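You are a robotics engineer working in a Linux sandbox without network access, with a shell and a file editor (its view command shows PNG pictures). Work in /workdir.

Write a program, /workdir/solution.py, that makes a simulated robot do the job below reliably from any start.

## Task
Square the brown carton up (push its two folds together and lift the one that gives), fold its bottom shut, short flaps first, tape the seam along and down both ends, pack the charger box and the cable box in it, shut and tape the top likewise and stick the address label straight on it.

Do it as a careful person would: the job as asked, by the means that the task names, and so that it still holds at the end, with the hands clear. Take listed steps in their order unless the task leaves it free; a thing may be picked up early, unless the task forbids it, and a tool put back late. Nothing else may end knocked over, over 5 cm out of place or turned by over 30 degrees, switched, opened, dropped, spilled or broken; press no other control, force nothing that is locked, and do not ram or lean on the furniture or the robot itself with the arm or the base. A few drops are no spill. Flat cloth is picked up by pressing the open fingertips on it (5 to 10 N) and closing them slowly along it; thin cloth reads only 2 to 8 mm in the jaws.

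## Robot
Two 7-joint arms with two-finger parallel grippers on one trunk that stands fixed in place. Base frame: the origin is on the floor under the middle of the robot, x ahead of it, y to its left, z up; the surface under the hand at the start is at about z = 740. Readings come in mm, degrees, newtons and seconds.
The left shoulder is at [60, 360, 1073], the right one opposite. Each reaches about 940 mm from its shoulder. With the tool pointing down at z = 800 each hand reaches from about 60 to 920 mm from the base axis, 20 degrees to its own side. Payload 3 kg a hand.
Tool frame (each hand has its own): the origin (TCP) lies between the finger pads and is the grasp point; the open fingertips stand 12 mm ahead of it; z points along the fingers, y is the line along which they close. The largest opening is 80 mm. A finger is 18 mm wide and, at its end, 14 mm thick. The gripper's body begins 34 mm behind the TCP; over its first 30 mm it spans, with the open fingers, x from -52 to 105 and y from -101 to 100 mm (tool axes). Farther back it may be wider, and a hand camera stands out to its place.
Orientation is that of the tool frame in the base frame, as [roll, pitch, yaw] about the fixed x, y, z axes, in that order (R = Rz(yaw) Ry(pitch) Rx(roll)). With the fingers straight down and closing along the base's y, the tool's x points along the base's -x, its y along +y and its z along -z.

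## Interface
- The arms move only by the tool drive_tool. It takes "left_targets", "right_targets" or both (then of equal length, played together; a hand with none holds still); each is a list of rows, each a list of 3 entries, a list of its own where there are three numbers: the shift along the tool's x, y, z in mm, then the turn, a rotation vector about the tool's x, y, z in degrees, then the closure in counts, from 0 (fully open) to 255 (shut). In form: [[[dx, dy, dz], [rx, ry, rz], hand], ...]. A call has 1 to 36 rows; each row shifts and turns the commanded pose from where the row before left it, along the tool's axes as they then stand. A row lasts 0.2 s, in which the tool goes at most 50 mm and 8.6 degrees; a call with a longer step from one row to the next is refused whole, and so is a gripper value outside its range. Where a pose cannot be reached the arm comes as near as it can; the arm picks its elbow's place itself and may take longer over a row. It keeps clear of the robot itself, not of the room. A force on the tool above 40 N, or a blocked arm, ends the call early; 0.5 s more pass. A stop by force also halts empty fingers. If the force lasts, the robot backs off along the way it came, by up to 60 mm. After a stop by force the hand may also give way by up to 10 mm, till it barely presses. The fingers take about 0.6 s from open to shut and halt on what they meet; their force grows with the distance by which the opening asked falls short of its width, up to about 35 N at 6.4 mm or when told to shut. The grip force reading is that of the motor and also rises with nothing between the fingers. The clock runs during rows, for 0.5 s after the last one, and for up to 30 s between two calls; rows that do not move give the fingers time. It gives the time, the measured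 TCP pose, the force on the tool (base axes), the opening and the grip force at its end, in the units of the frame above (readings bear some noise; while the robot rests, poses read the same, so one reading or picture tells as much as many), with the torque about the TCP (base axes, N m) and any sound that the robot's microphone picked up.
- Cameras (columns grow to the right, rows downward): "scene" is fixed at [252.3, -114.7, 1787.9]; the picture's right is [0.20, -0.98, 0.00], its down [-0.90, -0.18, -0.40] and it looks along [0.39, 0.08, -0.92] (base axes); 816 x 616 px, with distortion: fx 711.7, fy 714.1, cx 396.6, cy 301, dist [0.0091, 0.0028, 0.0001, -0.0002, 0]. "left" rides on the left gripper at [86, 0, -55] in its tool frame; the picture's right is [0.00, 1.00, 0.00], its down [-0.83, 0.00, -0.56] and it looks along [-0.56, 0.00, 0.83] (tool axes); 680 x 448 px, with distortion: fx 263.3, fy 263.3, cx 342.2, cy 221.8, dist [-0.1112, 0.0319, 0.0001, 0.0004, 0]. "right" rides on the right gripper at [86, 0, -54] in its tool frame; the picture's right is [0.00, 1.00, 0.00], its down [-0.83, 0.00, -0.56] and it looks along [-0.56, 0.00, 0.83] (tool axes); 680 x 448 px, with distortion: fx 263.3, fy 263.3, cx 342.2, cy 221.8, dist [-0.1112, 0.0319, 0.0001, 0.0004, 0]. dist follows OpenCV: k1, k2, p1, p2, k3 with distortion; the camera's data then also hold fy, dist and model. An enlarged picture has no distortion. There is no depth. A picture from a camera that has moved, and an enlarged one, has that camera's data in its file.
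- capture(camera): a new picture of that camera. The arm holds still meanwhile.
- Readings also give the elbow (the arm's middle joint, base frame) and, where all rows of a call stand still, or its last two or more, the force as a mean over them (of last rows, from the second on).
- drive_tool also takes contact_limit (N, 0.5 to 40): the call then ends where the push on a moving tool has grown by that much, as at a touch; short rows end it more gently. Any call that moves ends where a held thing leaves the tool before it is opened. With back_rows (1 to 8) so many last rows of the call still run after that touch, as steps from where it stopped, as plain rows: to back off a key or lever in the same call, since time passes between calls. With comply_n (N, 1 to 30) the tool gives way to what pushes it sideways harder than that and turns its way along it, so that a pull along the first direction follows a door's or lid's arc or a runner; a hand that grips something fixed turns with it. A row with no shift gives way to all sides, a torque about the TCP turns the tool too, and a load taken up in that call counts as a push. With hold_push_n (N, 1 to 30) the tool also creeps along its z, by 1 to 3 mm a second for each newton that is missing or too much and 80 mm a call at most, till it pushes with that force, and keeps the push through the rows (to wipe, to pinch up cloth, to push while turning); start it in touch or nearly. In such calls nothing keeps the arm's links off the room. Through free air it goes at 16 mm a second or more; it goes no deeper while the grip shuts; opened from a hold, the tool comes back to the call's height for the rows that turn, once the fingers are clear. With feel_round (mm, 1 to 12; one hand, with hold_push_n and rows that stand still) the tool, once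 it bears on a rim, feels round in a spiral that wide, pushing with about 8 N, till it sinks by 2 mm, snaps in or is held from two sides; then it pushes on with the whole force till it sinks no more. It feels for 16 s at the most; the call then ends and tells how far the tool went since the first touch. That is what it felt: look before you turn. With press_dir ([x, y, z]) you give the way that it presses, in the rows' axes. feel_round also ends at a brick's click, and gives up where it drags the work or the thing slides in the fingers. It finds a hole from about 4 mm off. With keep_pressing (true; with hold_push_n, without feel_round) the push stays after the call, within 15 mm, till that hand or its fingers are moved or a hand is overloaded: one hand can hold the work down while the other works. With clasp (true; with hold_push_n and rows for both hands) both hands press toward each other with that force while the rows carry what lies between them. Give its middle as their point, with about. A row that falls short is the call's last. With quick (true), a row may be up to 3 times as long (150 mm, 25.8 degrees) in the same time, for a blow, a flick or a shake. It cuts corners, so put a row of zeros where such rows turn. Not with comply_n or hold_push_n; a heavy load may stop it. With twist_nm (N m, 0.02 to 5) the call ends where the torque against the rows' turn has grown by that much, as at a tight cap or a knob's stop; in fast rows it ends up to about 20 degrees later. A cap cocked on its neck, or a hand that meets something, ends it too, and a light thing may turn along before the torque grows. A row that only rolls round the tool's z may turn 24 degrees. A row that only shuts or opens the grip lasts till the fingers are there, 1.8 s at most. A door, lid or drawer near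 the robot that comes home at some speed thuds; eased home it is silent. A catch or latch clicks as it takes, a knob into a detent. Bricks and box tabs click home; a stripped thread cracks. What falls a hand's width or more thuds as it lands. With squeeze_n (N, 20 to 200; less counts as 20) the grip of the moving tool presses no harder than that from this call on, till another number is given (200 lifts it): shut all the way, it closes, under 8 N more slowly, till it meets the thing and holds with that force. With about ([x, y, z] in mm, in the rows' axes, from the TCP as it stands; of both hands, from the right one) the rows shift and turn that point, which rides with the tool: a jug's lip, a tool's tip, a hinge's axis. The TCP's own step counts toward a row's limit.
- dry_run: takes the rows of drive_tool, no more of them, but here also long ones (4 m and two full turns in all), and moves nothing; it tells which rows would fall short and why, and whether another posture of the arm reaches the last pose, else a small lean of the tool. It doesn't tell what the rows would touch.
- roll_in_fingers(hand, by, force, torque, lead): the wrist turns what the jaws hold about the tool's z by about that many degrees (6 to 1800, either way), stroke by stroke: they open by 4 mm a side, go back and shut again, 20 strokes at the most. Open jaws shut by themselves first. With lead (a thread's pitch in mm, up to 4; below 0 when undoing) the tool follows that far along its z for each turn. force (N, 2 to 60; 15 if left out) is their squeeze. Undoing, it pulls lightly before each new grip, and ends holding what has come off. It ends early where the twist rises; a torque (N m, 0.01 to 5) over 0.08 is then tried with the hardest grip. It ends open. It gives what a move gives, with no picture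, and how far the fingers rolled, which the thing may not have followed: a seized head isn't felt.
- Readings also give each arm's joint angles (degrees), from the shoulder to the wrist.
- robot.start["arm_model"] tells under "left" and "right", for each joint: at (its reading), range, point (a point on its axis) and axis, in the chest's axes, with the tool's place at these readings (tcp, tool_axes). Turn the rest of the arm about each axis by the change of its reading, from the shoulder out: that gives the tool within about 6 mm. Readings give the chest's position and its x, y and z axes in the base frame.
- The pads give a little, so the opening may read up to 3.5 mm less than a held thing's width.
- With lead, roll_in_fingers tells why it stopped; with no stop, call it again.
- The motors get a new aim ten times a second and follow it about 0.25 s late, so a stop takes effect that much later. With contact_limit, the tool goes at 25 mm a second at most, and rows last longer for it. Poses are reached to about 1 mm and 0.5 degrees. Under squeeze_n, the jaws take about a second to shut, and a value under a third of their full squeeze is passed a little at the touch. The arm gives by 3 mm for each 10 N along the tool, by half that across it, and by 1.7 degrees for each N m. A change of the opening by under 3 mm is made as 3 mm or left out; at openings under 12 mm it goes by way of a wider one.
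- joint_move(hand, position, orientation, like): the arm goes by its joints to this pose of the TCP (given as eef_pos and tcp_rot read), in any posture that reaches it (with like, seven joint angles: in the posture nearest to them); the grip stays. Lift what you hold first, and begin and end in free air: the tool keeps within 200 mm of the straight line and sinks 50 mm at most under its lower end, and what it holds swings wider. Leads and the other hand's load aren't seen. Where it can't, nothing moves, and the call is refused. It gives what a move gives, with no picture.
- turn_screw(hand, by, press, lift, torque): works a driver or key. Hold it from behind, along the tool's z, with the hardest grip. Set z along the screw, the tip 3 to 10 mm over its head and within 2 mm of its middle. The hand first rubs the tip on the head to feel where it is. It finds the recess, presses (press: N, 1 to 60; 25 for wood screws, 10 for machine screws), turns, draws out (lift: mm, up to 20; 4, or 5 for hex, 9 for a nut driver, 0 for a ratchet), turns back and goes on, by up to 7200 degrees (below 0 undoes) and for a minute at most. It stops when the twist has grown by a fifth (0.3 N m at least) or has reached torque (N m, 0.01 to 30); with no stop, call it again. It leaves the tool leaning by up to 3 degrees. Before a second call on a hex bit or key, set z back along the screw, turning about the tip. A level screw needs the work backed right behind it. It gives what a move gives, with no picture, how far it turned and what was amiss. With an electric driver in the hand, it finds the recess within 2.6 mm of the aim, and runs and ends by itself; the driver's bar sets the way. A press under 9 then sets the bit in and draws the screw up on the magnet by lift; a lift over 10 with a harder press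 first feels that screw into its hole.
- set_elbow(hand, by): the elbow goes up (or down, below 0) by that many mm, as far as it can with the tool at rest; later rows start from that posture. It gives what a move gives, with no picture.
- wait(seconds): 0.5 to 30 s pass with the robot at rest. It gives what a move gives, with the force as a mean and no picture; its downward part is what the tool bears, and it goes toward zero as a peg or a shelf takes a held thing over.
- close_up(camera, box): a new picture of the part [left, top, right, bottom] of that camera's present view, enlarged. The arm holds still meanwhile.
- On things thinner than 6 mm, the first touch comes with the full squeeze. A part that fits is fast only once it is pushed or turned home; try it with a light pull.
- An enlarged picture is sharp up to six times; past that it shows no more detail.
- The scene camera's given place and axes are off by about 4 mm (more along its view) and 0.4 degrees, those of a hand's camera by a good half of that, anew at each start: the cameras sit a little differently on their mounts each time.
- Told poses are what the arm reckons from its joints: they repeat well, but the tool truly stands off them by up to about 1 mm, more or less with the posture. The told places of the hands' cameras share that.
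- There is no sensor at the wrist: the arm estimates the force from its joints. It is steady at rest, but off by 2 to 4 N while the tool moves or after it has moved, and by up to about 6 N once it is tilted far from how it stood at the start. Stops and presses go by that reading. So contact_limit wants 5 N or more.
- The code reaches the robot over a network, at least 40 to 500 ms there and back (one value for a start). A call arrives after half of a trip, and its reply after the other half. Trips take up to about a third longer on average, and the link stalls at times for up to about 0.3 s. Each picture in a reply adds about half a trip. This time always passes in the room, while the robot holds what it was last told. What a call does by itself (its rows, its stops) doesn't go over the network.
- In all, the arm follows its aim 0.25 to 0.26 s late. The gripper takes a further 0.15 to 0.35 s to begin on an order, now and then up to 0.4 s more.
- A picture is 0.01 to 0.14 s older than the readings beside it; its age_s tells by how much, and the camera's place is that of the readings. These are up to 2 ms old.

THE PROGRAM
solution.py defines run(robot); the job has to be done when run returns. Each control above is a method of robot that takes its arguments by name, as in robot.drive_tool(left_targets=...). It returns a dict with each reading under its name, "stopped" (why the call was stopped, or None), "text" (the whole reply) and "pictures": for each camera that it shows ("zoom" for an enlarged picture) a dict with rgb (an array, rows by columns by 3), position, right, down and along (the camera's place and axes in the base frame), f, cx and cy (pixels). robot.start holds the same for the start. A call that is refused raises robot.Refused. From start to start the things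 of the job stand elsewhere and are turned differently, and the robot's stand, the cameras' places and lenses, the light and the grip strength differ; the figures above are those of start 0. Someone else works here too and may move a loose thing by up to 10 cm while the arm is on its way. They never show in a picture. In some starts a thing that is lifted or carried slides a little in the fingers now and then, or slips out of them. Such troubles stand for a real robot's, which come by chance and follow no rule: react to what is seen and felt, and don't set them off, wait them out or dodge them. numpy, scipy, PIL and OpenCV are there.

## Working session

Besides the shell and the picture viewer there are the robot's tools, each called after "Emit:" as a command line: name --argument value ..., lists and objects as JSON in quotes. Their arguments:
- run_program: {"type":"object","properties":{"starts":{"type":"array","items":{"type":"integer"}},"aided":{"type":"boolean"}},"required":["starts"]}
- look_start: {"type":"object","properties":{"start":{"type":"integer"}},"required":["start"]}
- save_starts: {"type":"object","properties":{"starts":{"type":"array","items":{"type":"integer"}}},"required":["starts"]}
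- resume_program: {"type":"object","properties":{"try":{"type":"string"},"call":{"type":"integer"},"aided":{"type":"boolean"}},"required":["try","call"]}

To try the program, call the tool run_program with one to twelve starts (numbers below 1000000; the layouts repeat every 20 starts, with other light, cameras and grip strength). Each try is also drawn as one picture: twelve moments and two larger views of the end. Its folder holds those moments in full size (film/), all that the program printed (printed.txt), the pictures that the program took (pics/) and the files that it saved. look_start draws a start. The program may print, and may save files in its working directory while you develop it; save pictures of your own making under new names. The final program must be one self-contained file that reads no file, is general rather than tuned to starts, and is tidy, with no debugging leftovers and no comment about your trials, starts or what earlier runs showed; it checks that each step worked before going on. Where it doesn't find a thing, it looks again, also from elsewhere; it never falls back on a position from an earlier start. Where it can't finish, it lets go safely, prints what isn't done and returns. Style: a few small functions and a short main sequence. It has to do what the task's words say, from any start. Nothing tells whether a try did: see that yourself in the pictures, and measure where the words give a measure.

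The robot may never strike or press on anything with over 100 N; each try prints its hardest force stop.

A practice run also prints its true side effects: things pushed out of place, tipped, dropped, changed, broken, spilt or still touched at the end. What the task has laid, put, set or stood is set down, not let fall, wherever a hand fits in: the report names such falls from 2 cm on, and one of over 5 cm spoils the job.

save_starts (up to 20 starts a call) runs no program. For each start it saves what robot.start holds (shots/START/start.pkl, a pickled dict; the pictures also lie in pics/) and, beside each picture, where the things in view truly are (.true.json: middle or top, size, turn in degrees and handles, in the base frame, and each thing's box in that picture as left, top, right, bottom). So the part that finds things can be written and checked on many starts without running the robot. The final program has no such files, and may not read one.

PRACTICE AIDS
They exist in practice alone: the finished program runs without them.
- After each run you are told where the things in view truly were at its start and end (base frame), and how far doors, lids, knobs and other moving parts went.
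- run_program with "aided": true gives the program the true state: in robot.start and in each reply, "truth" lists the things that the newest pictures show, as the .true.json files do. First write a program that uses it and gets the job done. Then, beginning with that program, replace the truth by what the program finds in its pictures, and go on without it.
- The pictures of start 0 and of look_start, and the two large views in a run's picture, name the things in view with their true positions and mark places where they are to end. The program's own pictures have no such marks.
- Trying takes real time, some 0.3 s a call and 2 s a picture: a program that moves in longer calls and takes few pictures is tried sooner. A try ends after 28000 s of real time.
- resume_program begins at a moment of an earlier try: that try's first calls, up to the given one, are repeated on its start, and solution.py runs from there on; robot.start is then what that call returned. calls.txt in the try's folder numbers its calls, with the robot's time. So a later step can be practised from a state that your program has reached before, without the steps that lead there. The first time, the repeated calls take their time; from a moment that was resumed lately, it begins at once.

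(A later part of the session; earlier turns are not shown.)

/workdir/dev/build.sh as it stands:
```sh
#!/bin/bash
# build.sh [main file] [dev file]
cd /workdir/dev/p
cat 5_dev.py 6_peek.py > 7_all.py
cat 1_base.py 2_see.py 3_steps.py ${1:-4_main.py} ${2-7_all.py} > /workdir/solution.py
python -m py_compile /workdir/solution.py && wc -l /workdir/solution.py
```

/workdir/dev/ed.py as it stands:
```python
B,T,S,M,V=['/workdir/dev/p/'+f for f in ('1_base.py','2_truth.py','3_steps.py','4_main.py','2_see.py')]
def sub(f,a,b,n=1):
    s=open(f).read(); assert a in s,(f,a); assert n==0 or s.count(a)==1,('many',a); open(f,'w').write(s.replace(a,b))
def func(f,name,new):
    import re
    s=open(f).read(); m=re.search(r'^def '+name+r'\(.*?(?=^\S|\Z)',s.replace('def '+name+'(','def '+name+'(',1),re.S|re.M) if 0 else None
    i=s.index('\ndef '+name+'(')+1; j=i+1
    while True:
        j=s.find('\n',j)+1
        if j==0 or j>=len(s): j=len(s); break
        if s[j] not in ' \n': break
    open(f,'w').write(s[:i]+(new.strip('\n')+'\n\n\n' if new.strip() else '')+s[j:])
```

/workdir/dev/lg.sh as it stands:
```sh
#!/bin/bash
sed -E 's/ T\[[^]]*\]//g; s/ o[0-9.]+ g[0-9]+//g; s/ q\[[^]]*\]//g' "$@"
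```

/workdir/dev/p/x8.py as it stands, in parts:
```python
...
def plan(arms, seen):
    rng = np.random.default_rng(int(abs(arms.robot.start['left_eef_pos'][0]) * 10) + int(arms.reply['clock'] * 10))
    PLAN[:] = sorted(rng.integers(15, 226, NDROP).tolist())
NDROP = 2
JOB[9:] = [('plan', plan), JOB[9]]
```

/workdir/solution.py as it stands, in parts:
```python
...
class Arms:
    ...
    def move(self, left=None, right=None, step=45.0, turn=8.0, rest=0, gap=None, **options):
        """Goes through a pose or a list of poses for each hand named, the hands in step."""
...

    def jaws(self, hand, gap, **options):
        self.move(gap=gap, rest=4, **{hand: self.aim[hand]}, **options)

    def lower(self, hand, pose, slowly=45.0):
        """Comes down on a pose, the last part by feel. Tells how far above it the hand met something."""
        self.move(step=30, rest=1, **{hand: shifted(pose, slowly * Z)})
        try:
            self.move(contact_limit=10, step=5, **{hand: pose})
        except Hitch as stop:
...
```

```bash
cd /workdir; grep -H "HITCH.*label.*held thing" runs/0*/log.txt | cut -c1-170
```

```text
runs/068_start303/log.txt:HITCH ['stick_label:1253', 'move:191', 'drive:1381'] stopped in row 16 (left hand): the held thing left the tool; the commanded pose is now the 
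runs/070_start403/log.txt:HITCH ['stick_label:1280', 'lay_label:1259', 'move:192'] stopped in row 16 (left hand): the held thing left the tool; the commanded pose is now 
```

```bash
cd /workdir; for s in 407 409; do echo == $s; grep -E "HITCH|^@.* gun|^==" runs/070_start$s/log.txt | sed -n '/== 9/,$p' | cut -c1-130; grep -B1 "HITCH.*held" runs/070_start$s/log.txt | grep '^#' | dev/lg.sh | cut -c1-100; done; sed -n 1,83p dev/p/5_dev.py
```

```text
== 407
== 9 shutting and taping the bottom @135
@148 t313 r gun 705,-622,2,0 iou 0.95
== 10 turning the carton over @195
== 11 opening the long top flaps @211
== 12 turning it for packing @221
== 13 opening the short top flaps @236
== 14 packing the charger box @246
== 15 packing the cable box @266
== 16 folding the short top flaps @286
== 17 turning it for the tape again @299
== 18 shutting and taping the top @313
@326 t705 r gun 715,-620,2,0 iou 0.94
HITCH ['shut_and_tape:1214', 'lay_tape:1178', 'roll:1169'] stopped in row 25 (right hand): the held thing left the tool; the comma
@347 t753 r gun 587,-287,-170,90 iou 0.10
@361 t784 r gun 580,-290,-170,90 iou 0.08
@372 t808 r gun 590,-342,171,0 iou 0.93
@374 t812 r gun 590,-341,171,0 iou 0.95
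@384 t841 r gun 542,-411,82,0 iou 0.93
@394 t864 r gun 543,-408,1,0 iou 0.96
@396 t867 r gun 543,-408,1,0 iou 0.96
@440 t953 r gun 714,-619,3,0 iou 0.95
HITCH ['shut_and_tape:1214', 'lay_tape:1197', 'roll:1169'] stopped in row 12 (right hand): the held thing left the tool; the comma
@480 t1052 r gun 673,-298,-13,90 iou 0.19
@482 t1056 r gun 679,-301,-13,90 iou 0.18
@494 t1087 r gun 501,-443,-22,180 iou 0.55
@496 t1089 r gun 500,-443,-22,180 iou 0.61
@506 t1107 r gun 545,-409,-0,180 iou 0.59
@520 t1149 r gun 524,-376,1,0 iou 0.95
== 19 sticking the label on @539
#337 t731 lay_tape:1178 L[471,-26,860] F[0,1,6] R[706,-256,950] F[-2,-2,-1] stopped in row 25 (right
#470 t1028 lay_tape:1197 L[562,-36,858] F[2,0,3] R[486,-323,975] F[0,-2,-1] stopped in row 12 (right
== 409
== 9 shutting and taping the bottom @155
@167 t342 r gun 651,-474,14,0 iou 0.95
HITCH ['shut_and_tape:1210', 'g:1380', 'raise_gun:1043'] stopped in row 16 (right hand): the held thing left the tool; the command
@187 t381 r gun 616,-364,-48,0 iou 0.95
@189 t385 r gun 617,-366,-48,0 iou 0.94
@199 t412 r gun 545,-407,1,0 iou 0.96
@201 t416 r gun 546,-407,1,0 iou 0.95
@230 t474 r gun 650,-471,15,0 iou 0.96
== 10 turning the carton over @276
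== 11 opening the long top flaps @291
== 12 turning it for packing @302
== 13 opening the short top flaps @316
== 14 packing the charger box @326
== 15 packing the cable box @346
== 16 folding the short top flaps @366
== 17 turning it for the tape again @380
== 18 shutting and taping the top @394
@408 t868 r gun 664,-466,16,0 iou 0.95
HITCH ['shut_and_tape:1210', 'g:1380', 'raise_gun:1043'] stopped in row 11 (right hand): the held thing left the tool; the command
@427 t905 r gun 542,-376,-27,0 iou 0.94
@429 t909 r gun 542,-378,-28,0 iou 0.96
@439 t928 r gun 546,-406,0,0 iou 0.95
@441 t931 r gun 546,-406,0,0 iou 0.95
@470 t986 r gun 664,-462,17,0 iou 0.96
HITCH ['shut_and_tape:1214', 'lay_tape:1178', 'roll:1169'] stopped in row 6 (right hand): the held thing left the tool; the comman
@492 t1035 r gun 575,-314,-71,0 iou 0.93
@506 t1066 r gun 575,-316,-71,0 iou 0.92
@516 t1093 r gun 544,-407,1,0 iou 0.95
@518 t1096 r gun 544,-407,1,0 iou 0.95
@557 t1175 r gun 665,-458,18,0 iou 0.96
== 19 sticking the label on @604
#176 t360 raise_gun:1043 R[547,-523,883] F[0,0,0] stopped in row 16 (right hand): the held thing lef
#417 t885 raise_gun:1043 R[530,-490,854] F[0,0,2] stopped in row 11 (right hand): the held thing lef
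#481 t1008 lay_tape:1178 L[466,-28,860] F[-1,0,5] R[441,-399,923] F[0,-2,2] stopped in row 6 (right 


# ---- DEV
import pickle, sys, traceback
LOG = open('log.txt', 'w')
def log(*a): print(*a, file=LOG, flush=True)
def num(arms): return arms.robot._n - 1 + BASE
TRUTH = {}
def track(arms, r):
    for t in r.get('truth') or []:
        if isinstance(t, dict) and t.get('name') in ('charger box', 'cable box', 'red tape gun', 'address label', 'brown carton') and 'centre' in t:
            p = np.array(t['centre']); old = TRUTH.get(t['name'])
            if old is None or np.linalg.norm(p - old[0]) > (3 if 'carton' in t['name'] else 12) or abs(wrap(t.get('yaw', 0) - old[1])) > (2 if 'carton' in t['name'] else 8):
                log('   truth', t['name'], p.round().tolist(), t.get('yaw'), {k: v for k, v in t.items() if k in ('tilt',)} or ''); TRUTH[t['name']] = p, t.get('yaw', 0)
def snap(arms, hand, close=False):
    r = arms.robot.capture(camera=hand); picture = r['pictures'][hand]; track(arms, r)
    arms.shot = dict(pic=picture, offset=arms.pose(hand)[1] @ arms.camera_offset[hand], truth=r.get('truth'), tone=arms.table_tone[hand] if close else None)
    if not close: pickle.dump(arms.shot, open(f'look_{num(arms):03d}.pkl', 'wb'))
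    view = View(picture, arms.shot['offset'], arms.shot['tone']); arms.table_tone[hand] = view.tone; view.shot = arms.shot
    return view
def confirm(arms, hands, kind, place, middle=0.0):
    views = [snap(arms, hand, close=True) for hand in hands]
    nearby = [place.moved(far * heading(way)) for far in (30, 60, 90) for way in range(0, 360, 30)]
    here, *elsewhere = (sum(view.support(kind, spot, middle) for view in views) for spot in [place] + nearby)
    who = [f.name for f in traceback.extract_stack() if f.name not in ('close_in', 'confirm', 'grip_gun')][-1]
    pickle.dump(dict(shots=[v.shot for v in views], kind=kind, place=(place.x, place.y, place.yaw, *place.shape), middle=middle, who=who), open(f'conf_{num(arms):03d}.pkl', 'wb'))
    log(f'?{num(arms)} confirm {who} {kind} {here} {max(elsewhere)} ratio {here / max(1, *elsewhere):.2f}')
    if here <= (0.9 if KINDS[kind][0] == 'card' else 0.7) * max(0, *elsewhere):
        raise Hitch(f'the "{kind}" thing is no longer where it was')
LIMIT = 0.7
def _match(self, kind, place, middle=0.0):
    drawn = self.draw(place, outline(kind, place, middle)) > 127
    return max(((drawn & (blob > 0)).sum() / (drawn | (blob > 0)).sum() for blob in self.blobs(KINDS[kind][0])), default=0)
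def look(arms, hand, kind, guess, middle=0.0, farther=0.0, side=0):
    _, up, distance, slant = KINDS[kind]
    with suppress(OutOfReach):
        arms.fly(**{hand: view_pose(hand, guess.at(up=up + middle), distance + farther, slant, side)})
    v = snap(arms, hand); p = v.find(kind, guess, middle) or (v.gun_on_edge() if kind == 'gun' else None); n = num(arms)
    pickle.dump(dict(arms.shot, kind=kind, shape=guess.shape, yaw=guess.yaw, middle=middle, found=p and (p.x, p.y, p.yaw, *p.shape)), open(f'look_{n:03d}.pkl', 'wb'))
    log(f"@{n} t{arms.reply['clock']:.0f} {hand[0]} {kind}", 'NONE' if not p else ','.join(f'{a:.0f}' for a in (p.x, p.y, wrap(p.yaw), *p.shape)) + f' iou {_match(v, kind, p, middle):.2f}')
    return p
def logged(f, name):
    def g(*a, **k):
        r = f(*a, **k); log(' ', name, *[x for x in a if isinstance(x, str)], '->', np.round(r, 2) if isinstance(r, float) else r); return r
    return g
View.has_inside = logged(View.has_inside, 'inside')
tape_gaps, raise_gun, bear_down, Arms.lower = logged(tape_gaps, 'gaps'), logged(raise_gun, 'sag'), logged(bear_down, 'bear'), logged(Arms.lower, 'lower')
_cal = calibrate
def calibrate(arms, hand, flat):
    _cal(arms, hand, flat); log('  cal', hand, arms.camera_offset[hand].round(1))
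_withdraw = Arms.withdraw
def withdraw(self):
    e = sys.exc_info()[1]
    log('HITCH', [f'{s.name}:{s.lineno}' for s in traceback.extract_tb(e.__traceback__)][1:4] if e else '', e); _withdraw(self)
Arms.withdraw = withdraw
_drive = Arms.drive
def drive(self, rows, order):
    try:
        return _drive(self, rows, order)
    finally:
        f = [s for s in traceback.extract_stack() if s.name not in ('drive', 'move', 'both', 'fly', 'jaws', 'home', 'roll', 'g', 'lower', 'hold', 'close_in')][-1]
        r = self.reply
        print(f"#{num(self)} t{r['clock']:.0f} {f.name}:{f.lineno}", *[f"{h[0].upper()}{np.round(r[h + '_eef_pos']).astype(int).tolist()} F{np.round(r[h + '_force']).astype(int).tolist()} T{np.round(r[h + '_torque'], 1).tolist()} o{r[h + '_opening']:.1f} g{r[h + '_grip_force']:.0f} q{np.round(r[h + '_joint angles']).astype(int).tolist()}".replace(', ', ',') for h in (HANDS if f.name == 'lay_tape' else rows)],
              *[l for l in r['text'].split('\n') if l.startswith(('heard', 'stopped')) or 'short by' in l], file=LOG, flush=True)
        track(self, r)
Arms.drive = drive
BASE, STATE, STOP = 0, None, 99
def run(robot):
    arms, first, seen = Arms(robot), 0, {}
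    if STATE:
        import base64
        first, seen, aim, arms.gap, arms.camera_offset, extra = pickle.loads(base64.b64decode(STATE))
        seen = {k: Place(*v) for k, v in seen.items()}; arms.aim.update(aim)
        arms.table_tone = extra.get('tone') or {h: snap(arms, h).tone for h in HANDS}
        if extra.get('withdraw'): _withdraw(arms)
    track(arms, robot.start)
    for i, (name, step, *details) in list(enumerate(JOB))[first:STOP + 1]:
        pickle.dump((i, {k: (p.x, p.y, p.yaw, *p.shape) for k, p in seen.items()}, arms.aim, arms.gap, arms.camera_offset, {'tone': arms.table_tone}), open(f'state_{num(arms):03d}.pkl', 'wb'))
        log(f'== {i} {name} @{num(arms)}')
        if i == STOP: break
        if not attempt(arms, step, seen, *details):
            log('GAVE UP', name); print('GAVE UP', name); return
    log('DONE'); print('DONE')
```

```bash
cd /workdir/dev; python - <<'E'
from ed import *
sub(B,"""    def jaws(self, hand, gap, **options):
        self.move(gap=gap, rest=4, **{hand: self.aim[hand]}, **options)
""","""    def jaws(self, hand, gap, **options):
        \"\"\"Opens or shuts the jaws. Their snap on a thing can trip the force stop, so they get a second go.\"\"\"
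        options.update({hand: self.aim[hand]}, gap=gap, rest=4)
        try:
            self.move(**options)
        except Hitch:
            self.move(**options)
""")
E
sed -e 's/rng.integers(15, 226, NDROP)/rng.integers(48, 98, NDROP)/; s/^NDROP = 2/NDROP = 1/' p/x8.py > p/x9.py
./build.sh; cp ../solution.py /workdir/dev/sol_070_dev.py; cat p/x9.py >> ../solution.py; python -m py_compile ../solution.py
```

```text
1424 /workdir/solution.py
```

Emit:
run_program --starts '[330,331,332,333,334,335]'

```text
start 330: the program ran to its end; ended at 697 s after 267 calls; force stops 0; side effects: none; picture: runs/071_start330/film.png
truly, at the start (base frame, mm): charger box middle [675.0, 171.0, 758.0], turned -16.0 degrees; brown carton inside top [616.0, -30.0, 813.0], turned -139.0 degrees; cable box middle [578.0, 282.0, 753.0], turned -177.0 degrees; address label middle [801.0, 230.0, 815.0], turned -70.0 degrees; brown carton back wall middle [540.0, -156.0, 751.0], turned to 178.0 degrees (shut 90.0, open 0.0); brown carton back top flap middle [596.0, -221.0, 751.0], turned to 0.0 degrees (shut 90.0, open 0.0); brown carton back bottom flap middle [483.0, -91.0, 751.0], turned to 0.0 degrees (shut 90.0, open 0.0); brown carton right bottom flap middle [463.0, -114.0, 744.0], turned to -0.0 degrees (shut 90.0, open 0.0); brown carton front top flap middle [702.0, -129.0, 742.0], turned to 0.0 degrees (shut 90.0, open 0.0); brown carton left wall middle [668.0, -44.0, 748.0], turned to 2.0 degrees (shut 90.0, open 0.0); brown carton front bottom flap middle [588.0, 1.0, 742.0], turned to 0.0 degrees (shut 90.0, open 0.0); brown carton left top flap middle [722.0, -106.0, 748.0], turned to 0.0 degrees (shut 90.0, open 0.0); brown carton left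 bottom flap middle [613.0, 18.0, 748.0], turned to 0.0 degrees (shut 90.0, open 0.0); red tape gun middle [562.0, -437.0, 769.0], turned 33.0 degrees; label feeder middle [826.0, 239.0, 777.0], turned -70.0 degrees; leaflet middle [920.0, -151.0, 873.0], turned -91.0 degrees
truly, at the end (base frame, mm): brown carton middle [538.0, 40.0, 861.0], turned 171.0 degrees; charger box middle [551.0, 243.0, 758.0], turned -90.0 degrees; brown carton inside top [527.0, -31.0, 906.0], turned 171.0 degrees; cable box middle [422.0, 244.0, 753.0], turned -90.0 degrees; address label middle [801.0, 230.0, 815.0], turned -70.0 degrees; brown carton back bottom flap middle [513.0, -73.0, 934.0], turned to 52.3 degrees (shut 90.0, open 0.0); brown carton front bottom flap middle [534.0, 13.0, 936.0], turned to 48.9 degrees (shut 90.0, open 0.0); brown carton back wall middle [509.0, -101.0, 861.0], turned to 92.8 degrees (shut 90.0, open 0.0); brown carton right bottom flap middle [458.0, -21.0, 909.0], turned to 89.0 degrees (shut 90.0, open 0.0); brown carton left bottom flap middle [589.0, -39.0, 908.0], turned to 90.3 degrees (shut 90.0, open 0.0); brown carton right wall middle [423.0, -14.0, 861.0], turned to 87.2 degrees (shut 90.0, open 0.0); brown carton back top flap middle [509.0, -100.0, 775.0], turned to 0.4 degrees (shut 90.0, open 0.0)
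truly, parts that move: brown carton back wall turns from 90 (shut) to 0 (open) degrees: 178 at the start, 45 to 178 on the way, 92.8 at the end; brown carton back top flap turns from 90 (shut) to 0 (open) degrees: 0 at the start, 0 to 1.5 on the way, 0.4 at the end; brown carton back bottom flap turns from 90 (shut) to 0 (open) degrees: 0 at the start, -54.7 to 90.4 on the way, 52.3 at the end; brown carton right bottom flap turns from 90 (shut) to 0 (open) degrees: -0 at the start, -0 to 153.1 on the way, 89 at the end; brown carton front top flap turns from 90 (shut) to 0 (open) degrees: 0 at the start, 0 to 2 on the way, 2 at the end; brown carton left wall turns from 90 (shut) to 0 (open) degrees: 2 at the start, 2 to 135 on the way, 87.2 at the end; brown carton front bottom flap turns from 90 (shut) to 0 (open) degrees: 0 at the start, -61.9 to 89.7 on the way, 48.9 at the end; brown carton left top flap turns from 90 (shut) to 0 (open) degrees: 0 at the start, 0 to 0 on the way, -0 at the end
shut_and_tape: practice drop
shut_and_tape: the fingers do not get round the tape gun
shut_and_tape: the fingers do not get round the tape gun
shut_and_tape: the fingers do not get round the tape gun
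shut_and_tape: the fingers do not get round the tape gun
shut_and_tape: the fingers do not get round the tape gun
shut_and_tape: the fingers do not get round the tape gun
shut_and_tape: the fingers do not get round the tape gun
shut_and_tape: the fingers do not get round the tape gun
GAVE UP shutting and taping the bottom

start 331: the program ran to its end; ended at 939 s after 373 calls; force stops 0; side effects: none; picture: runs/071_start331/film.png
truly, at the start (base frame, mm): brown carton middle [664.0, -197.0, 742.0], turned -103.0 degrees; charger box middle [524.0, 29.0, 758.0], turned -130.0 degrees; brown carton inside top [621.0, -187.0, 813.0], turned -103.0 degrees; cable box middle [668.0, -18.0, 753.0], turned 81.0 degrees; address label middle [700.0, 161.0, 815.0], turned -116.0 degrees; label feeder middle [723.0, 149.0, 777.0], turned -116.0 degrees; brown carton back bottom flap middle [548.0, -313.0, 751.0], turned to 0.0 degrees (shut 90.0, open 0.0); brown carton right bottom flap middle [545.0, -344.0, 744.0], turned to -0.0 degrees (shut 90.0, open 0.0); brown carton front bottom flap middle [580.0, -177.0, 742.0], turned to 0.0 degrees (shut 90.0, open 0.0); brown carton left bottom flap middle [591.0, -149.0, 748.0], turned to 0.0 degrees (shut 90.0, open 0.0); brown carton back wall middle [632.0, -333.0, 751.0], turned to 178.0 degrees (shut 90.0, open 0.0); brown carton right wall middle [625.0, -363.0, 744.0], turned to 2.0 degrees (shut 90.0, open 0.0); brown carton left wall middle [671.0, -168.0, 748.0], turned to 2.0 degrees (shut 90.0, open 0.0); brown carton back top flap middle [716.0, -353.0, 751.0], turned to 0.0 degrees (shut 90.0, open 0.0); brown carton right top flap middle [705.0, -382.0, 744.0], turned to -0.0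 degrees (shut 90.0, open 0.0); brown carton front top flap middle [748.0, -217.0, 742.0], turned to 0.0 degrees (shut 90.0, open 0.0)
truly, at the end (base frame, mm): brown carton middle [535.0, 42.0, 861.0], turned 170.0 degrees; charger box middle [426.0, 245.0, 758.0], turned -90.0 degrees; brown carton inside top [523.0, -29.0, 906.0], turned 170.0 degrees; cable box middle [551.0, 245.0, 753.0], turned 91.0 degrees; address label middle [700.0, 161.0, 815.0], turned -116.0 degrees; brown carton back bottom flap middle [511.0, -63.0, 912.0], turned to 90.5 degrees (shut 90.0, open 0.0); brown carton back wall middle [505.0, -99.0, 861.0], turned to 92.3 degrees (shut 90.0, open 0.0); brown carton front bottom flap middle [529.0, 7.0, 912.0], turned to 90.4 degrees (shut 90.0, open 0.0); brown carton right bottom flap middle [454.0, -18.0, 906.0], turned to 93.5 degrees (shut 90.0, open 0.0); brown carton right wall middle [420.0, -11.0, 861.0], turned to 87.7 degrees (shut 90.0, open 0.0); brown carton left bottom flap middle [585.0, -38.0, 907.0], turned to 91.6 degrees (shut 90.0, open 0.0)
truly, parts that move: brown carton back bottom flap turns from 90 (shut) to 0 (open) degrees: 0 at the start, -57.9 to 90.6 on the way, 90.5 at the end; brown carton right bottom flap turns from 90 (shut) to 0 (open) degrees: -0 at the start, -0 to 155 on the way, 93.5 at the end; brown carton front bottom flap turns from 90 (shut) to 0 (open) degrees: 0 at the start, -57.5 to 90.4 on the way, 90.4 at the end; brown carton left bottom flap turns from 90 (shut) to 0 (open) degrees: 0 at the start, 0 to 152.4 on the way, 91.6 at the end; brown carton back wall turns from 90 (shut) to 0 (open) degrees: 178 at the start, 45 to 178 on the way, 92.3 at the end; brown carton right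 wall turns from 90 (shut) to 0 (open) degrees: 2 at the start, 2 to 135 on the way, 87.7 at the end; brown carton left wall turns from 90 (shut) to 0 (open) degrees: 2 at the start, 2 to 135 on the way, 87.7 at the end; brown carton back top flap turns from 90 (shut) to 0 (open) degrees: 0 at the start, -0.6 to 1.8 on the way, 0.5 at the end
shut_and_tape: practice drop
shut_and_tape: stopped in row 7 (right hand): the held thing left the tool; the commanded pose is now the measured one
shut_and_tape: stopped in row 13 (right hand): the held thing left the tool; the commanded pose is now the measured one
DONE

start 332: the program ran to its end; ended at 948 s after 421 calls; force stops 0; side effects: none; picture: runs/071_start332/film.png
truly, at the start (base frame, mm): brown carton middle [549.0, -236.0, 742.0], turned 140.0 degrees; charger box middle [635.0, -15.0, 758.0], turned -5.0 degrees; brown carton inside top [577.0, -202.0, 813.0], turned 140.0 degrees; cable box middle [591.0, 129.0, 753.0], turned 128.0 degrees; address label middle [798.0, 36.0, 815.0], turned -90.0 degrees; brown carton left top flap middle [519.0, -319.0, 748.0], turned to 0.0 degrees (shut 90.0, open 0.0); brown carton front top flap middle [493.0, -302.0, 742.0], turned to 0.0 degrees (shut 90.0, open 0.0); brown carton right bottom flap middle [471.0, -64.0, 744.0], turned to -0.0 degrees (shut 90.0, open 0.0); brown carton back top flap middle [386.0, -212.0, 751.0], turned to 0.0 degrees (shut 90.0, open 0.0); brown carton back bottom flap middle [497.0, -80.0, 751.0], turned to 0.0 degrees (shut 90.0, open 0.0); brown carton left wall middle [572.0, -255.0, 748.0], turned to 2.0 degrees (shut 90.0, open 0.0); brown carton right top flap middle [365.0, -190.0, 744.0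], turned to -0.0 degrees (shut 90.0, open 0.0); brown carton back wall middle [441.0, -146.0, 751.0], turned to 178.0 degrees (shut 90.0, open 0.0); brown carton right wall middle [418.0, -127.0, 744.0], turned to 2.0 degrees (shut 90.0, open 0.0); brown carton left bottom flap middle [625.0, -192.0, 748.0], turned to 0.0 degrees (shut 90.0, open 0.0); brown carton front bottom flap middle [604.0, -170.0, 742.0], turned to 0.0 degrees (shut 90.0, open 0.0)
truly, at the end (base frame, mm): brown carton middle [547.0, 38.0, 861.0], turned 162.0 degrees; charger box middle [552.0, 244.0, 758.0], turned -91.0 degrees; brown carton inside top [525.0, -30.0, 906.0], turned 162.0 degrees; cable box middle [428.0, 245.0, 753.0], turned 90.0 degrees; address label middle [798.0, 36.0, 815.0], turned -90.0 degrees; brown carton back bottom flap middle [518.0, -66.0, 912.0], turned to 90.5 degrees (shut 90.0, open 0.0); brown carton back wall middle [507.0, -100.0, 861.0], turned to 88.2 degrees (shut 90.0, open 0.0); brown carton front bottom flap middle [536.0, 4.0, 912.0], turned to 90.3 degrees (shut 90.0, open 0.0); brown carton right bottom flap middle [465.0, -9.0, 907.0], turned to 91.3 degrees (shut 90.0, open 0.0); red tape gun middle [538.0, -560.0, 769.0], turned 18.0 degrees; brown carton right wall middle [430.0, 1.0, 861.0], turned to 91.8 degrees (shut 90.0, open 0.0); brown carton left bottom flap middle [590.0, -53.0, 907.0], turned to 92.4 degrees (shut 90.0, open 0.0)
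truly, parts that move: brown carton left top flap turns from 90 (shut) to 0 (open) degrees: 0 at the start, 0 to 0 on the way, 0 at the end; brown carton front top flap turns from 90 (shut) to 0 (open) degrees: 0 at the start, -0.1 to 2.5 on the way, 1.8 at the end; brown carton right bottom flap turns from 90 (shut) to 0 (open) degrees: -0 at the start, -0 to 154.9 on the way, 91.3 at the end; brown carton back top flap turns from 90 (shut) to 0 (open) degrees: 0 at the start, -1 to 2.2 on the way, 1.3 at the end; brown carton back bottom flap turns from 90 (shut) to 0 (open) degrees: 0 at the start, -57.1 to 90.5 on the way, 90.5 at the end; brown carton left wall turns from 90 (shut) to 0 (open) degrees: 2 at the start, 2 to 135 on the way, 91.8 at the end; brown carton right top flap turns from 90 (shut) to 0 (open) degrees: -0 at the start, -0 to -0 on the way, 0 at the end; brown carton back wall turns from 90 (shut) to 0 (open) degrees: 178 at the start, 45 to 178 on the way, 88.2 at the end
park_box: the fingers do not get round the cable box
shut_and_tape: practice drop
shut_and_tape: the carton does not follow the fingers
shut_and_tape: the carton does not follow the fingers
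DONE

start 333: the program ran to its end; ended at 701 s after 313 calls; force stops 0; side effects: none; picture: runs/071_start333/film.png
truly, at the start (base frame, mm): brown carton middle [672.0, -173.0, 742.0], turned -129.0 degrees; charger box middle [599.0, 78.0, 758.0], turned -46.0 degrees; brown carton inside top [638.0, -144.0, 813.0], turned -129.0 degrees; cable box middle [597.0, 228.0, 753.0], turned 134.0 degrees; address label middle [786.0, 141.0, 815.0], turned -105.0 degrees; brown carton back bottom flap middle [517.0, -226.0, 751.0], turned to 0.0 degrees (shut 90.0, open 0.0); brown carton right bottom flap middle [501.0, -252.0, 744.0], turned to -0.0 degrees (shut 90.0, open 0.0); brown carton back wall middle [584.0, -281.0, 751.0], turned to 178.0 degrees (shut 90.0, open 0.0); brown carton back top flap middle [650.0, -336.0, 751.0], turned to 0.0 degrees (shut 90.0, open 0.0); brown carton front bottom flap middle [606.0, -118.0, 742.0], turned to 0.0 degrees (shut 90.0, open 0.0); brown carton left bottom flap middle [628.0, -97.0, 748.0], turned to 0.0 degrees (shut 90.0, open 0.0); brown carton left wall middle [691.0, -149.0, 748.0], turned to 2.0 degrees (shut 90.0, open 0.0); brown carton front top flap middle [739.0, -227.0, 742.0], turned to 0.0 degrees (shut 90.0, open 0.0); red tape gun middle [581.0, -536.0, 769.0], turned 10.0 degrees; brown carton left top flap middle [755.0, -202.0, 748.0], turned to 0.0 degrees (shut 90.0, open 0.0); label feeder middle [811.0, 134.0, 777.0], turned -105.0 degrees
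truly, at the end (base frame, mm): brown carton middle [534.0, 35.0, 861.0], turned 172.0 degrees; charger box middle [551.0, 245.0, 758.0], turned -90.0 degrees; brown carton inside top [524.0, -36.0, 906.0], turned 172.0 degrees; cable box middle [426.0, 245.0, 753.0], turned 90.0 degrees; address label middle [786.0, 141.0, 815.0], turned -105.0 degrees; brown carton back bottom flap middle [513.0, -71.0, 912.0], turned to 90.4 degrees (shut 90.0, open 0.0); brown carton back wall middle [509.0, -106.0, 861.0], turned to 92.7 degrees (shut 90.0, open 0.0); brown carton front bottom flap middle [529.0, 0.0, 912.0], turned to 90.4 degrees (shut 90.0, open 0.0); brown carton right bottom flap middle [455.0, -28.0, 907.0], turned to 92.1 degrees (shut 90.0, open 0.0); red tape gun middle [590.0, -529.0, 769.0], turned 12.0 degrees; brown carton left bottom flap middle [587.0, -42.0, 908.0], turned to 90.5 degrees (shut 90.0, open 0.0); brown carton right wall middle [420.0, -22.0, 861.0], turned to 87.3 degrees (shut 90.0, open 0.0); brown carton back top flap middle [509.0, -106.0, 775.0], turned to 0.2 degrees (shut 90.0, open 0.0)
truly, parts that move: brown carton back bottom flap turns from 90 (shut) to 0 (open) degrees: 0 at the start, -61 to 90.5 on the way, 90.4 at the end; brown carton right bottom flap turns from 90 (shut) to 0 (open) degrees: -0 at the start, -0 to 160.1 on the way, 92.1 at the end; brown carton back wall turns from 90 (shut) to 0 (open) degrees: 178 at the start, 45 to 178 on the way, 92.7 at the end; brown carton back top flap turns from 90 (shut) to 0 (open) degrees: 0 at the start, -0.7 to 1.2 on the way, 0.2 at the end; brown carton front bottom flap turns from 90 (shut) to 0 (open) degrees: 0 at the start, -62.1 to 90.4 on the way, 90.4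 at the end; brown carton left bottom flap turns from 90 (shut) to 0 (open) degrees: 0 at the start, 0 to 149.7 on the way, 90.5 at the end; brown carton left wall turns from 90 (shut) to 0 (open) degrees: 2 at the start, 2 to 135 on the way, 87.3 at the end; brown carton front top flap turns from 90 (shut) to 0 (open) degrees: 0 at the start, -1.5 to 13.3 on the way, 0.5 at the end
shut_and_tape: practice drop
DONE

start 334: the program ran to its end; ended at 637 s after 269 calls; force stops 0; side effects: none; picture: runs/071_start334/film.png
truly, at the start (base frame, mm): brown carton middle [644.0, -129.0, 742.0], turned -120.0 degrees; charger box middle [671.0, 65.0, 758.0], turned -154.0 degrees; brown carton inside top [605.0, -106.0, 813.0], turned -120.0 degrees; cable box middle [504.0, 129.0, 753.0], turned 124.0 degrees; address label middle [808.0, 164.0, 815.0], turned -121.0 degrees; brown carton back bottom flap middle [499.0, -206.0, 751.0], turned to 0.0 degrees (shut 90.0, open 0.0); brown carton right bottom flap middle [487.0, -234.0, 744.0], turned to -0.0 degrees (shut 90.0, open 0.0); brown carton back wall middle [573.0, -250.0, 751.0], turned to 178.0 degrees (shut 90.0, open 0.0); brown carton right wall middle [558.0, -276.0, 744.0], turned to 2.0 degrees (shut 90.0, open 0.0); brown carton front bottom flap middle [569.0, -85.0, 742.0], turned to 0.0 degrees (shut 90.0, open 0.0); brown carton left bottom flap middle [588.0, -61.0, 748.0], turned to 0.0 degrees (shut 90.0, open 0.0); brown carton left wall middle [659.0, -103.0, 748.0], turned to 2.0 degrees (shut 90.0, open 0.0); brown carton back top flap middle [648.0, -293.0, 751.0], turned to 0.0 degrees (shut 90.0, open 0.0); brown carton right top flap middle [629.0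, -317.0, 744.0], turned to -0.0 degrees (shut 90.0, open 0.0); brown carton front top flap middle [718.0, -172.0, 742.0], turned to 0.0 degrees (shut 90.0, open 0.0); brown carton left top flap middle [730.0, -144.0, 748.0], turned to 0.0 degrees (shut 90.0, open 0.0)
truly, at the end (base frame, mm): brown carton middle [535.0, 41.0, 861.0], turned 170.0 degrees; charger box middle [549.0, 246.0, 758.0], turned -90.0 degrees; brown carton inside top [522.0, -29.0, 906.0], turned 170.0 degrees; cable box middle [421.0, 245.0, 753.0], turned 90.0 degrees; address label middle [808.0, 164.0, 815.0], turned -121.0 degrees; brown carton back bottom flap middle [510.0, -64.0, 912.0], turned to 90.3 degrees (shut 90.0, open 0.0); brown carton back wall middle [504.0, -99.0, 861.0], turned to 92.6 degrees (shut 90.0, open 0.0); brown carton front bottom flap middle [528.0, 6.0, 912.0], turned to 90.4 degrees (shut 90.0, open 0.0); brown carton right bottom flap middle [454.0, -19.0, 908.0], turned to 90.4 degrees (shut 90.0, open 0.0); brown carton right wall middle [419.0, -11.0, 861.0], turned to 87.4 degrees (shut 90.0, open 0.0); brown carton left bottom flap middle [585.0, -39.0, 908.0], turned to 90.8 degrees (shut 90.0, open 0.0); brown carton back top flap middle [504.0, -99.0, 775.0], turned to 0.3 degrees (shut 90.0, open 0.0)
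truly, parts that move: brown carton back bottom flap turns from 90 (shut) to 0 (open) degrees: 0 at the start, -56.1 to 90.4 on the way, 90.3 at the end; brown carton right bottom flap turns from 90 (shut) to 0 (open) degrees: -0 at the start, -0 to 153.7 on the way, 90.4 at the end; brown carton back wall turns from 90 (shut) to 0 (open) degrees: 178 at the start, 45 to 178 on the way, 92.6 at the end; brown carton right wall turns from 90 (shut) to 0 (open) degrees: 2 at the start, 2 to 135 on the way, 87.4 at the end; brown carton front bottom flap turns from 90 (shut) to 0 (open) degrees: 0 at the start, -60.9 to 90.4 on the way, 90.4 at the end; brown carton left bottom flap turns from 90 (shut) to 0 (open) degrees: 0 at the start, 0 to 153.9 on the way, 90.8 at the end; brown carton left wall turns from 90 (shut) to 0 (open) degrees: 2 at the start, 2 to 135 on the way, 87.4 at the end; brown carton back top flap turns from 90 (shut) to 0 (open) degrees: 0 at the start, -0.2 to 2.2 on the way, 0.3 at the end
shut_and_tape: practice drop
DONE

start 335: the program ran to its end; ended at 882 s after 393 calls; force stops 0; side effects: none; picture: runs/071_start335/film.png
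truly, at the start (base frame, mm): brown carton middle [688.0, -231.0, 742.0], turned -118.0 degrees; charger box middle [636.0, -27.0, 758.0], turned 107.0 degrees; brown carton inside top [648.0, -210.0, 813.0], turned -118.0 degrees; cable box middle [625.0, 155.0, 753.0], turned 114.0 degrees; address label middle [748.0, 156.0, 815.0], turned -74.0 degrees; label feeder middle [773.0, 163.0, 777.0], turned -74.0 degrees; brown carton back bottom flap middle [546.0, -313.0, 751.0], turned to 0.0 degrees (shut 90.0, open 0.0); brown carton right bottom flap middle [535.0, -342.0, 744.0], turned to -0.0 degrees (shut 90.0, open 0.0); brown carton front bottom flap middle [612.0, -190.0, 742.0], turned to 0.0 degrees (shut 90.0, open 0.0); brown carton left bottom flap middle [629.0, -165.0, 748.0], turned to 0.0 degrees (shut 90.0, open 0.0); brown carton back wall middle [622.0, -354.0, 751.0], turned to 178.0 degrees (shut 90.0, open 0.0); brown carton right wall middle [607.0, -381.0, 744.0], turned to 2.0 degrees (shut 90.0, open 0.0); brown carton left wall middle [702.0, -204.0, 748.0], turned to 2.0 degrees (shut 90.0, open 0.0); brown carton back top flap middle [698.0, -395.0, 751.0], turned to 0.0 degrees (shut 90.0, open 0.0); brown carton right top flap middle [680.0, -420.0, 744.0], turned to -0.0 degrees (shut 90.0, open 0.0); brown carton front top flap middle [764.0, -272.0, 742.0], turned to 0.0 degrees (shut 90.0, open 0.0)
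truly, at the end (base frame, mm): brown carton middle [503.0, 160.0, 861.0], turned 172.0 degrees; charger box middle [548.0, 245.0, 758.0], turned 90.0 degrees; brown carton inside top [493.0, 88.0, 906.0], turned 172.0 degrees; cable box middle [424.0, 245.0, 753.0], turned 90.0 degrees; address label middle [748.0, 156.0, 815.0], turned -74.0 degrees; brown carton front bottom flap middle [499.0, 132.0, 935.0], turned to 50.3 degrees (shut 90.0, open 0.0); brown carton right bottom flap middle [424.0, 96.0, 907.0], turned to 91.8 degrees (shut 90.0, open 0.0); brown carton back bottom flap middle [481.0, 46.0, 934.0], turned to 52.0 degrees (shut 90.0, open 0.0); brown carton right wall middle [389.0, 102.0, 861.0], turned to 87.2 degrees (shut 90.0, open 0.0); brown carton left bottom flap middle [556.0, 82.0, 909.0], turned to 89.3 degrees (shut 90.0, open 0.0); brown carton left wall middle [591.0, 75.0, 861.0], turned to 87.2 degrees (shut 90.0, open 0.0); brown carton back wall middle [477.0, 18.0, 861.0], turned to 92.8 degrees (shut 90.0, open 0.0); brown carton right top flap middle [389.0, 103.0, 779.0], turned to -0.0 degrees (shut 90.0, open 0.0)
truly, parts that move: brown carton back bottom flap turns from 90 (shut) to 0 (open) degrees: 0 at the start, -56.6 to 90.4 on the way, 52 at the end; brown carton right bottom flap turns from 90 (shut) to 0 (open) degrees: -0 at the start, -0 to 158.9 on the way, 91.8 at the end; brown carton front bottom flap turns from 90 (shut) to 0 (open) degrees: 0 at the start, -66.5 to 89.7 on the way, 50.3 at the end; brown carton left bottom flap turns from 90 (shut) to 0 (open) degrees: 0 at the start, 0 to 153.9 on the way, 89.3 at the end; brown carton back wall turns from 90 (shut) to 0 (open) degrees: 178 at the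 start, 45 to 178 on the way, 92.8 at the end; brown carton right wall turns from 90 (shut) to 0 (open) degrees: 2 at the start, 2 to 135 on the way, 87.2 at the end; brown carton left wall turns from 90 (shut) to 0 (open) degrees: 2 at the start, 2 to 135 on the way, 87.2 at the end; brown carton back top flap turns from 90 (shut) to 0 (open) degrees: 0 at the start, -0.7 to 15.5 on the way, 0.5 at the end
park_box: stopped in row 1 (left hand): the held thing left the tool; the commanded pose is now the measured one
shut_and_tape: practice drop
shut_and_tape: stopped in row 2 (right hand): the held thing left the tool; the commanded pose is now the measured one
shut_and_tape: stopped in row 31 (right hand): the held thing left the tool; the commanded pose is now the measured one
shut_and_tape: the fingers do not get round the tape gun
shut_and_tape: the fingers do not get round the tape gun
shut_and_tape: the fingers do not get round the tape gun
shut_and_tape: the fingers do not get round the tape gun
shut_and_tape: the fingers do not get round the tape gun
shut_and_tape: the fingers do not get round the tape gun
GAVE UP shutting and taping the bottom
```

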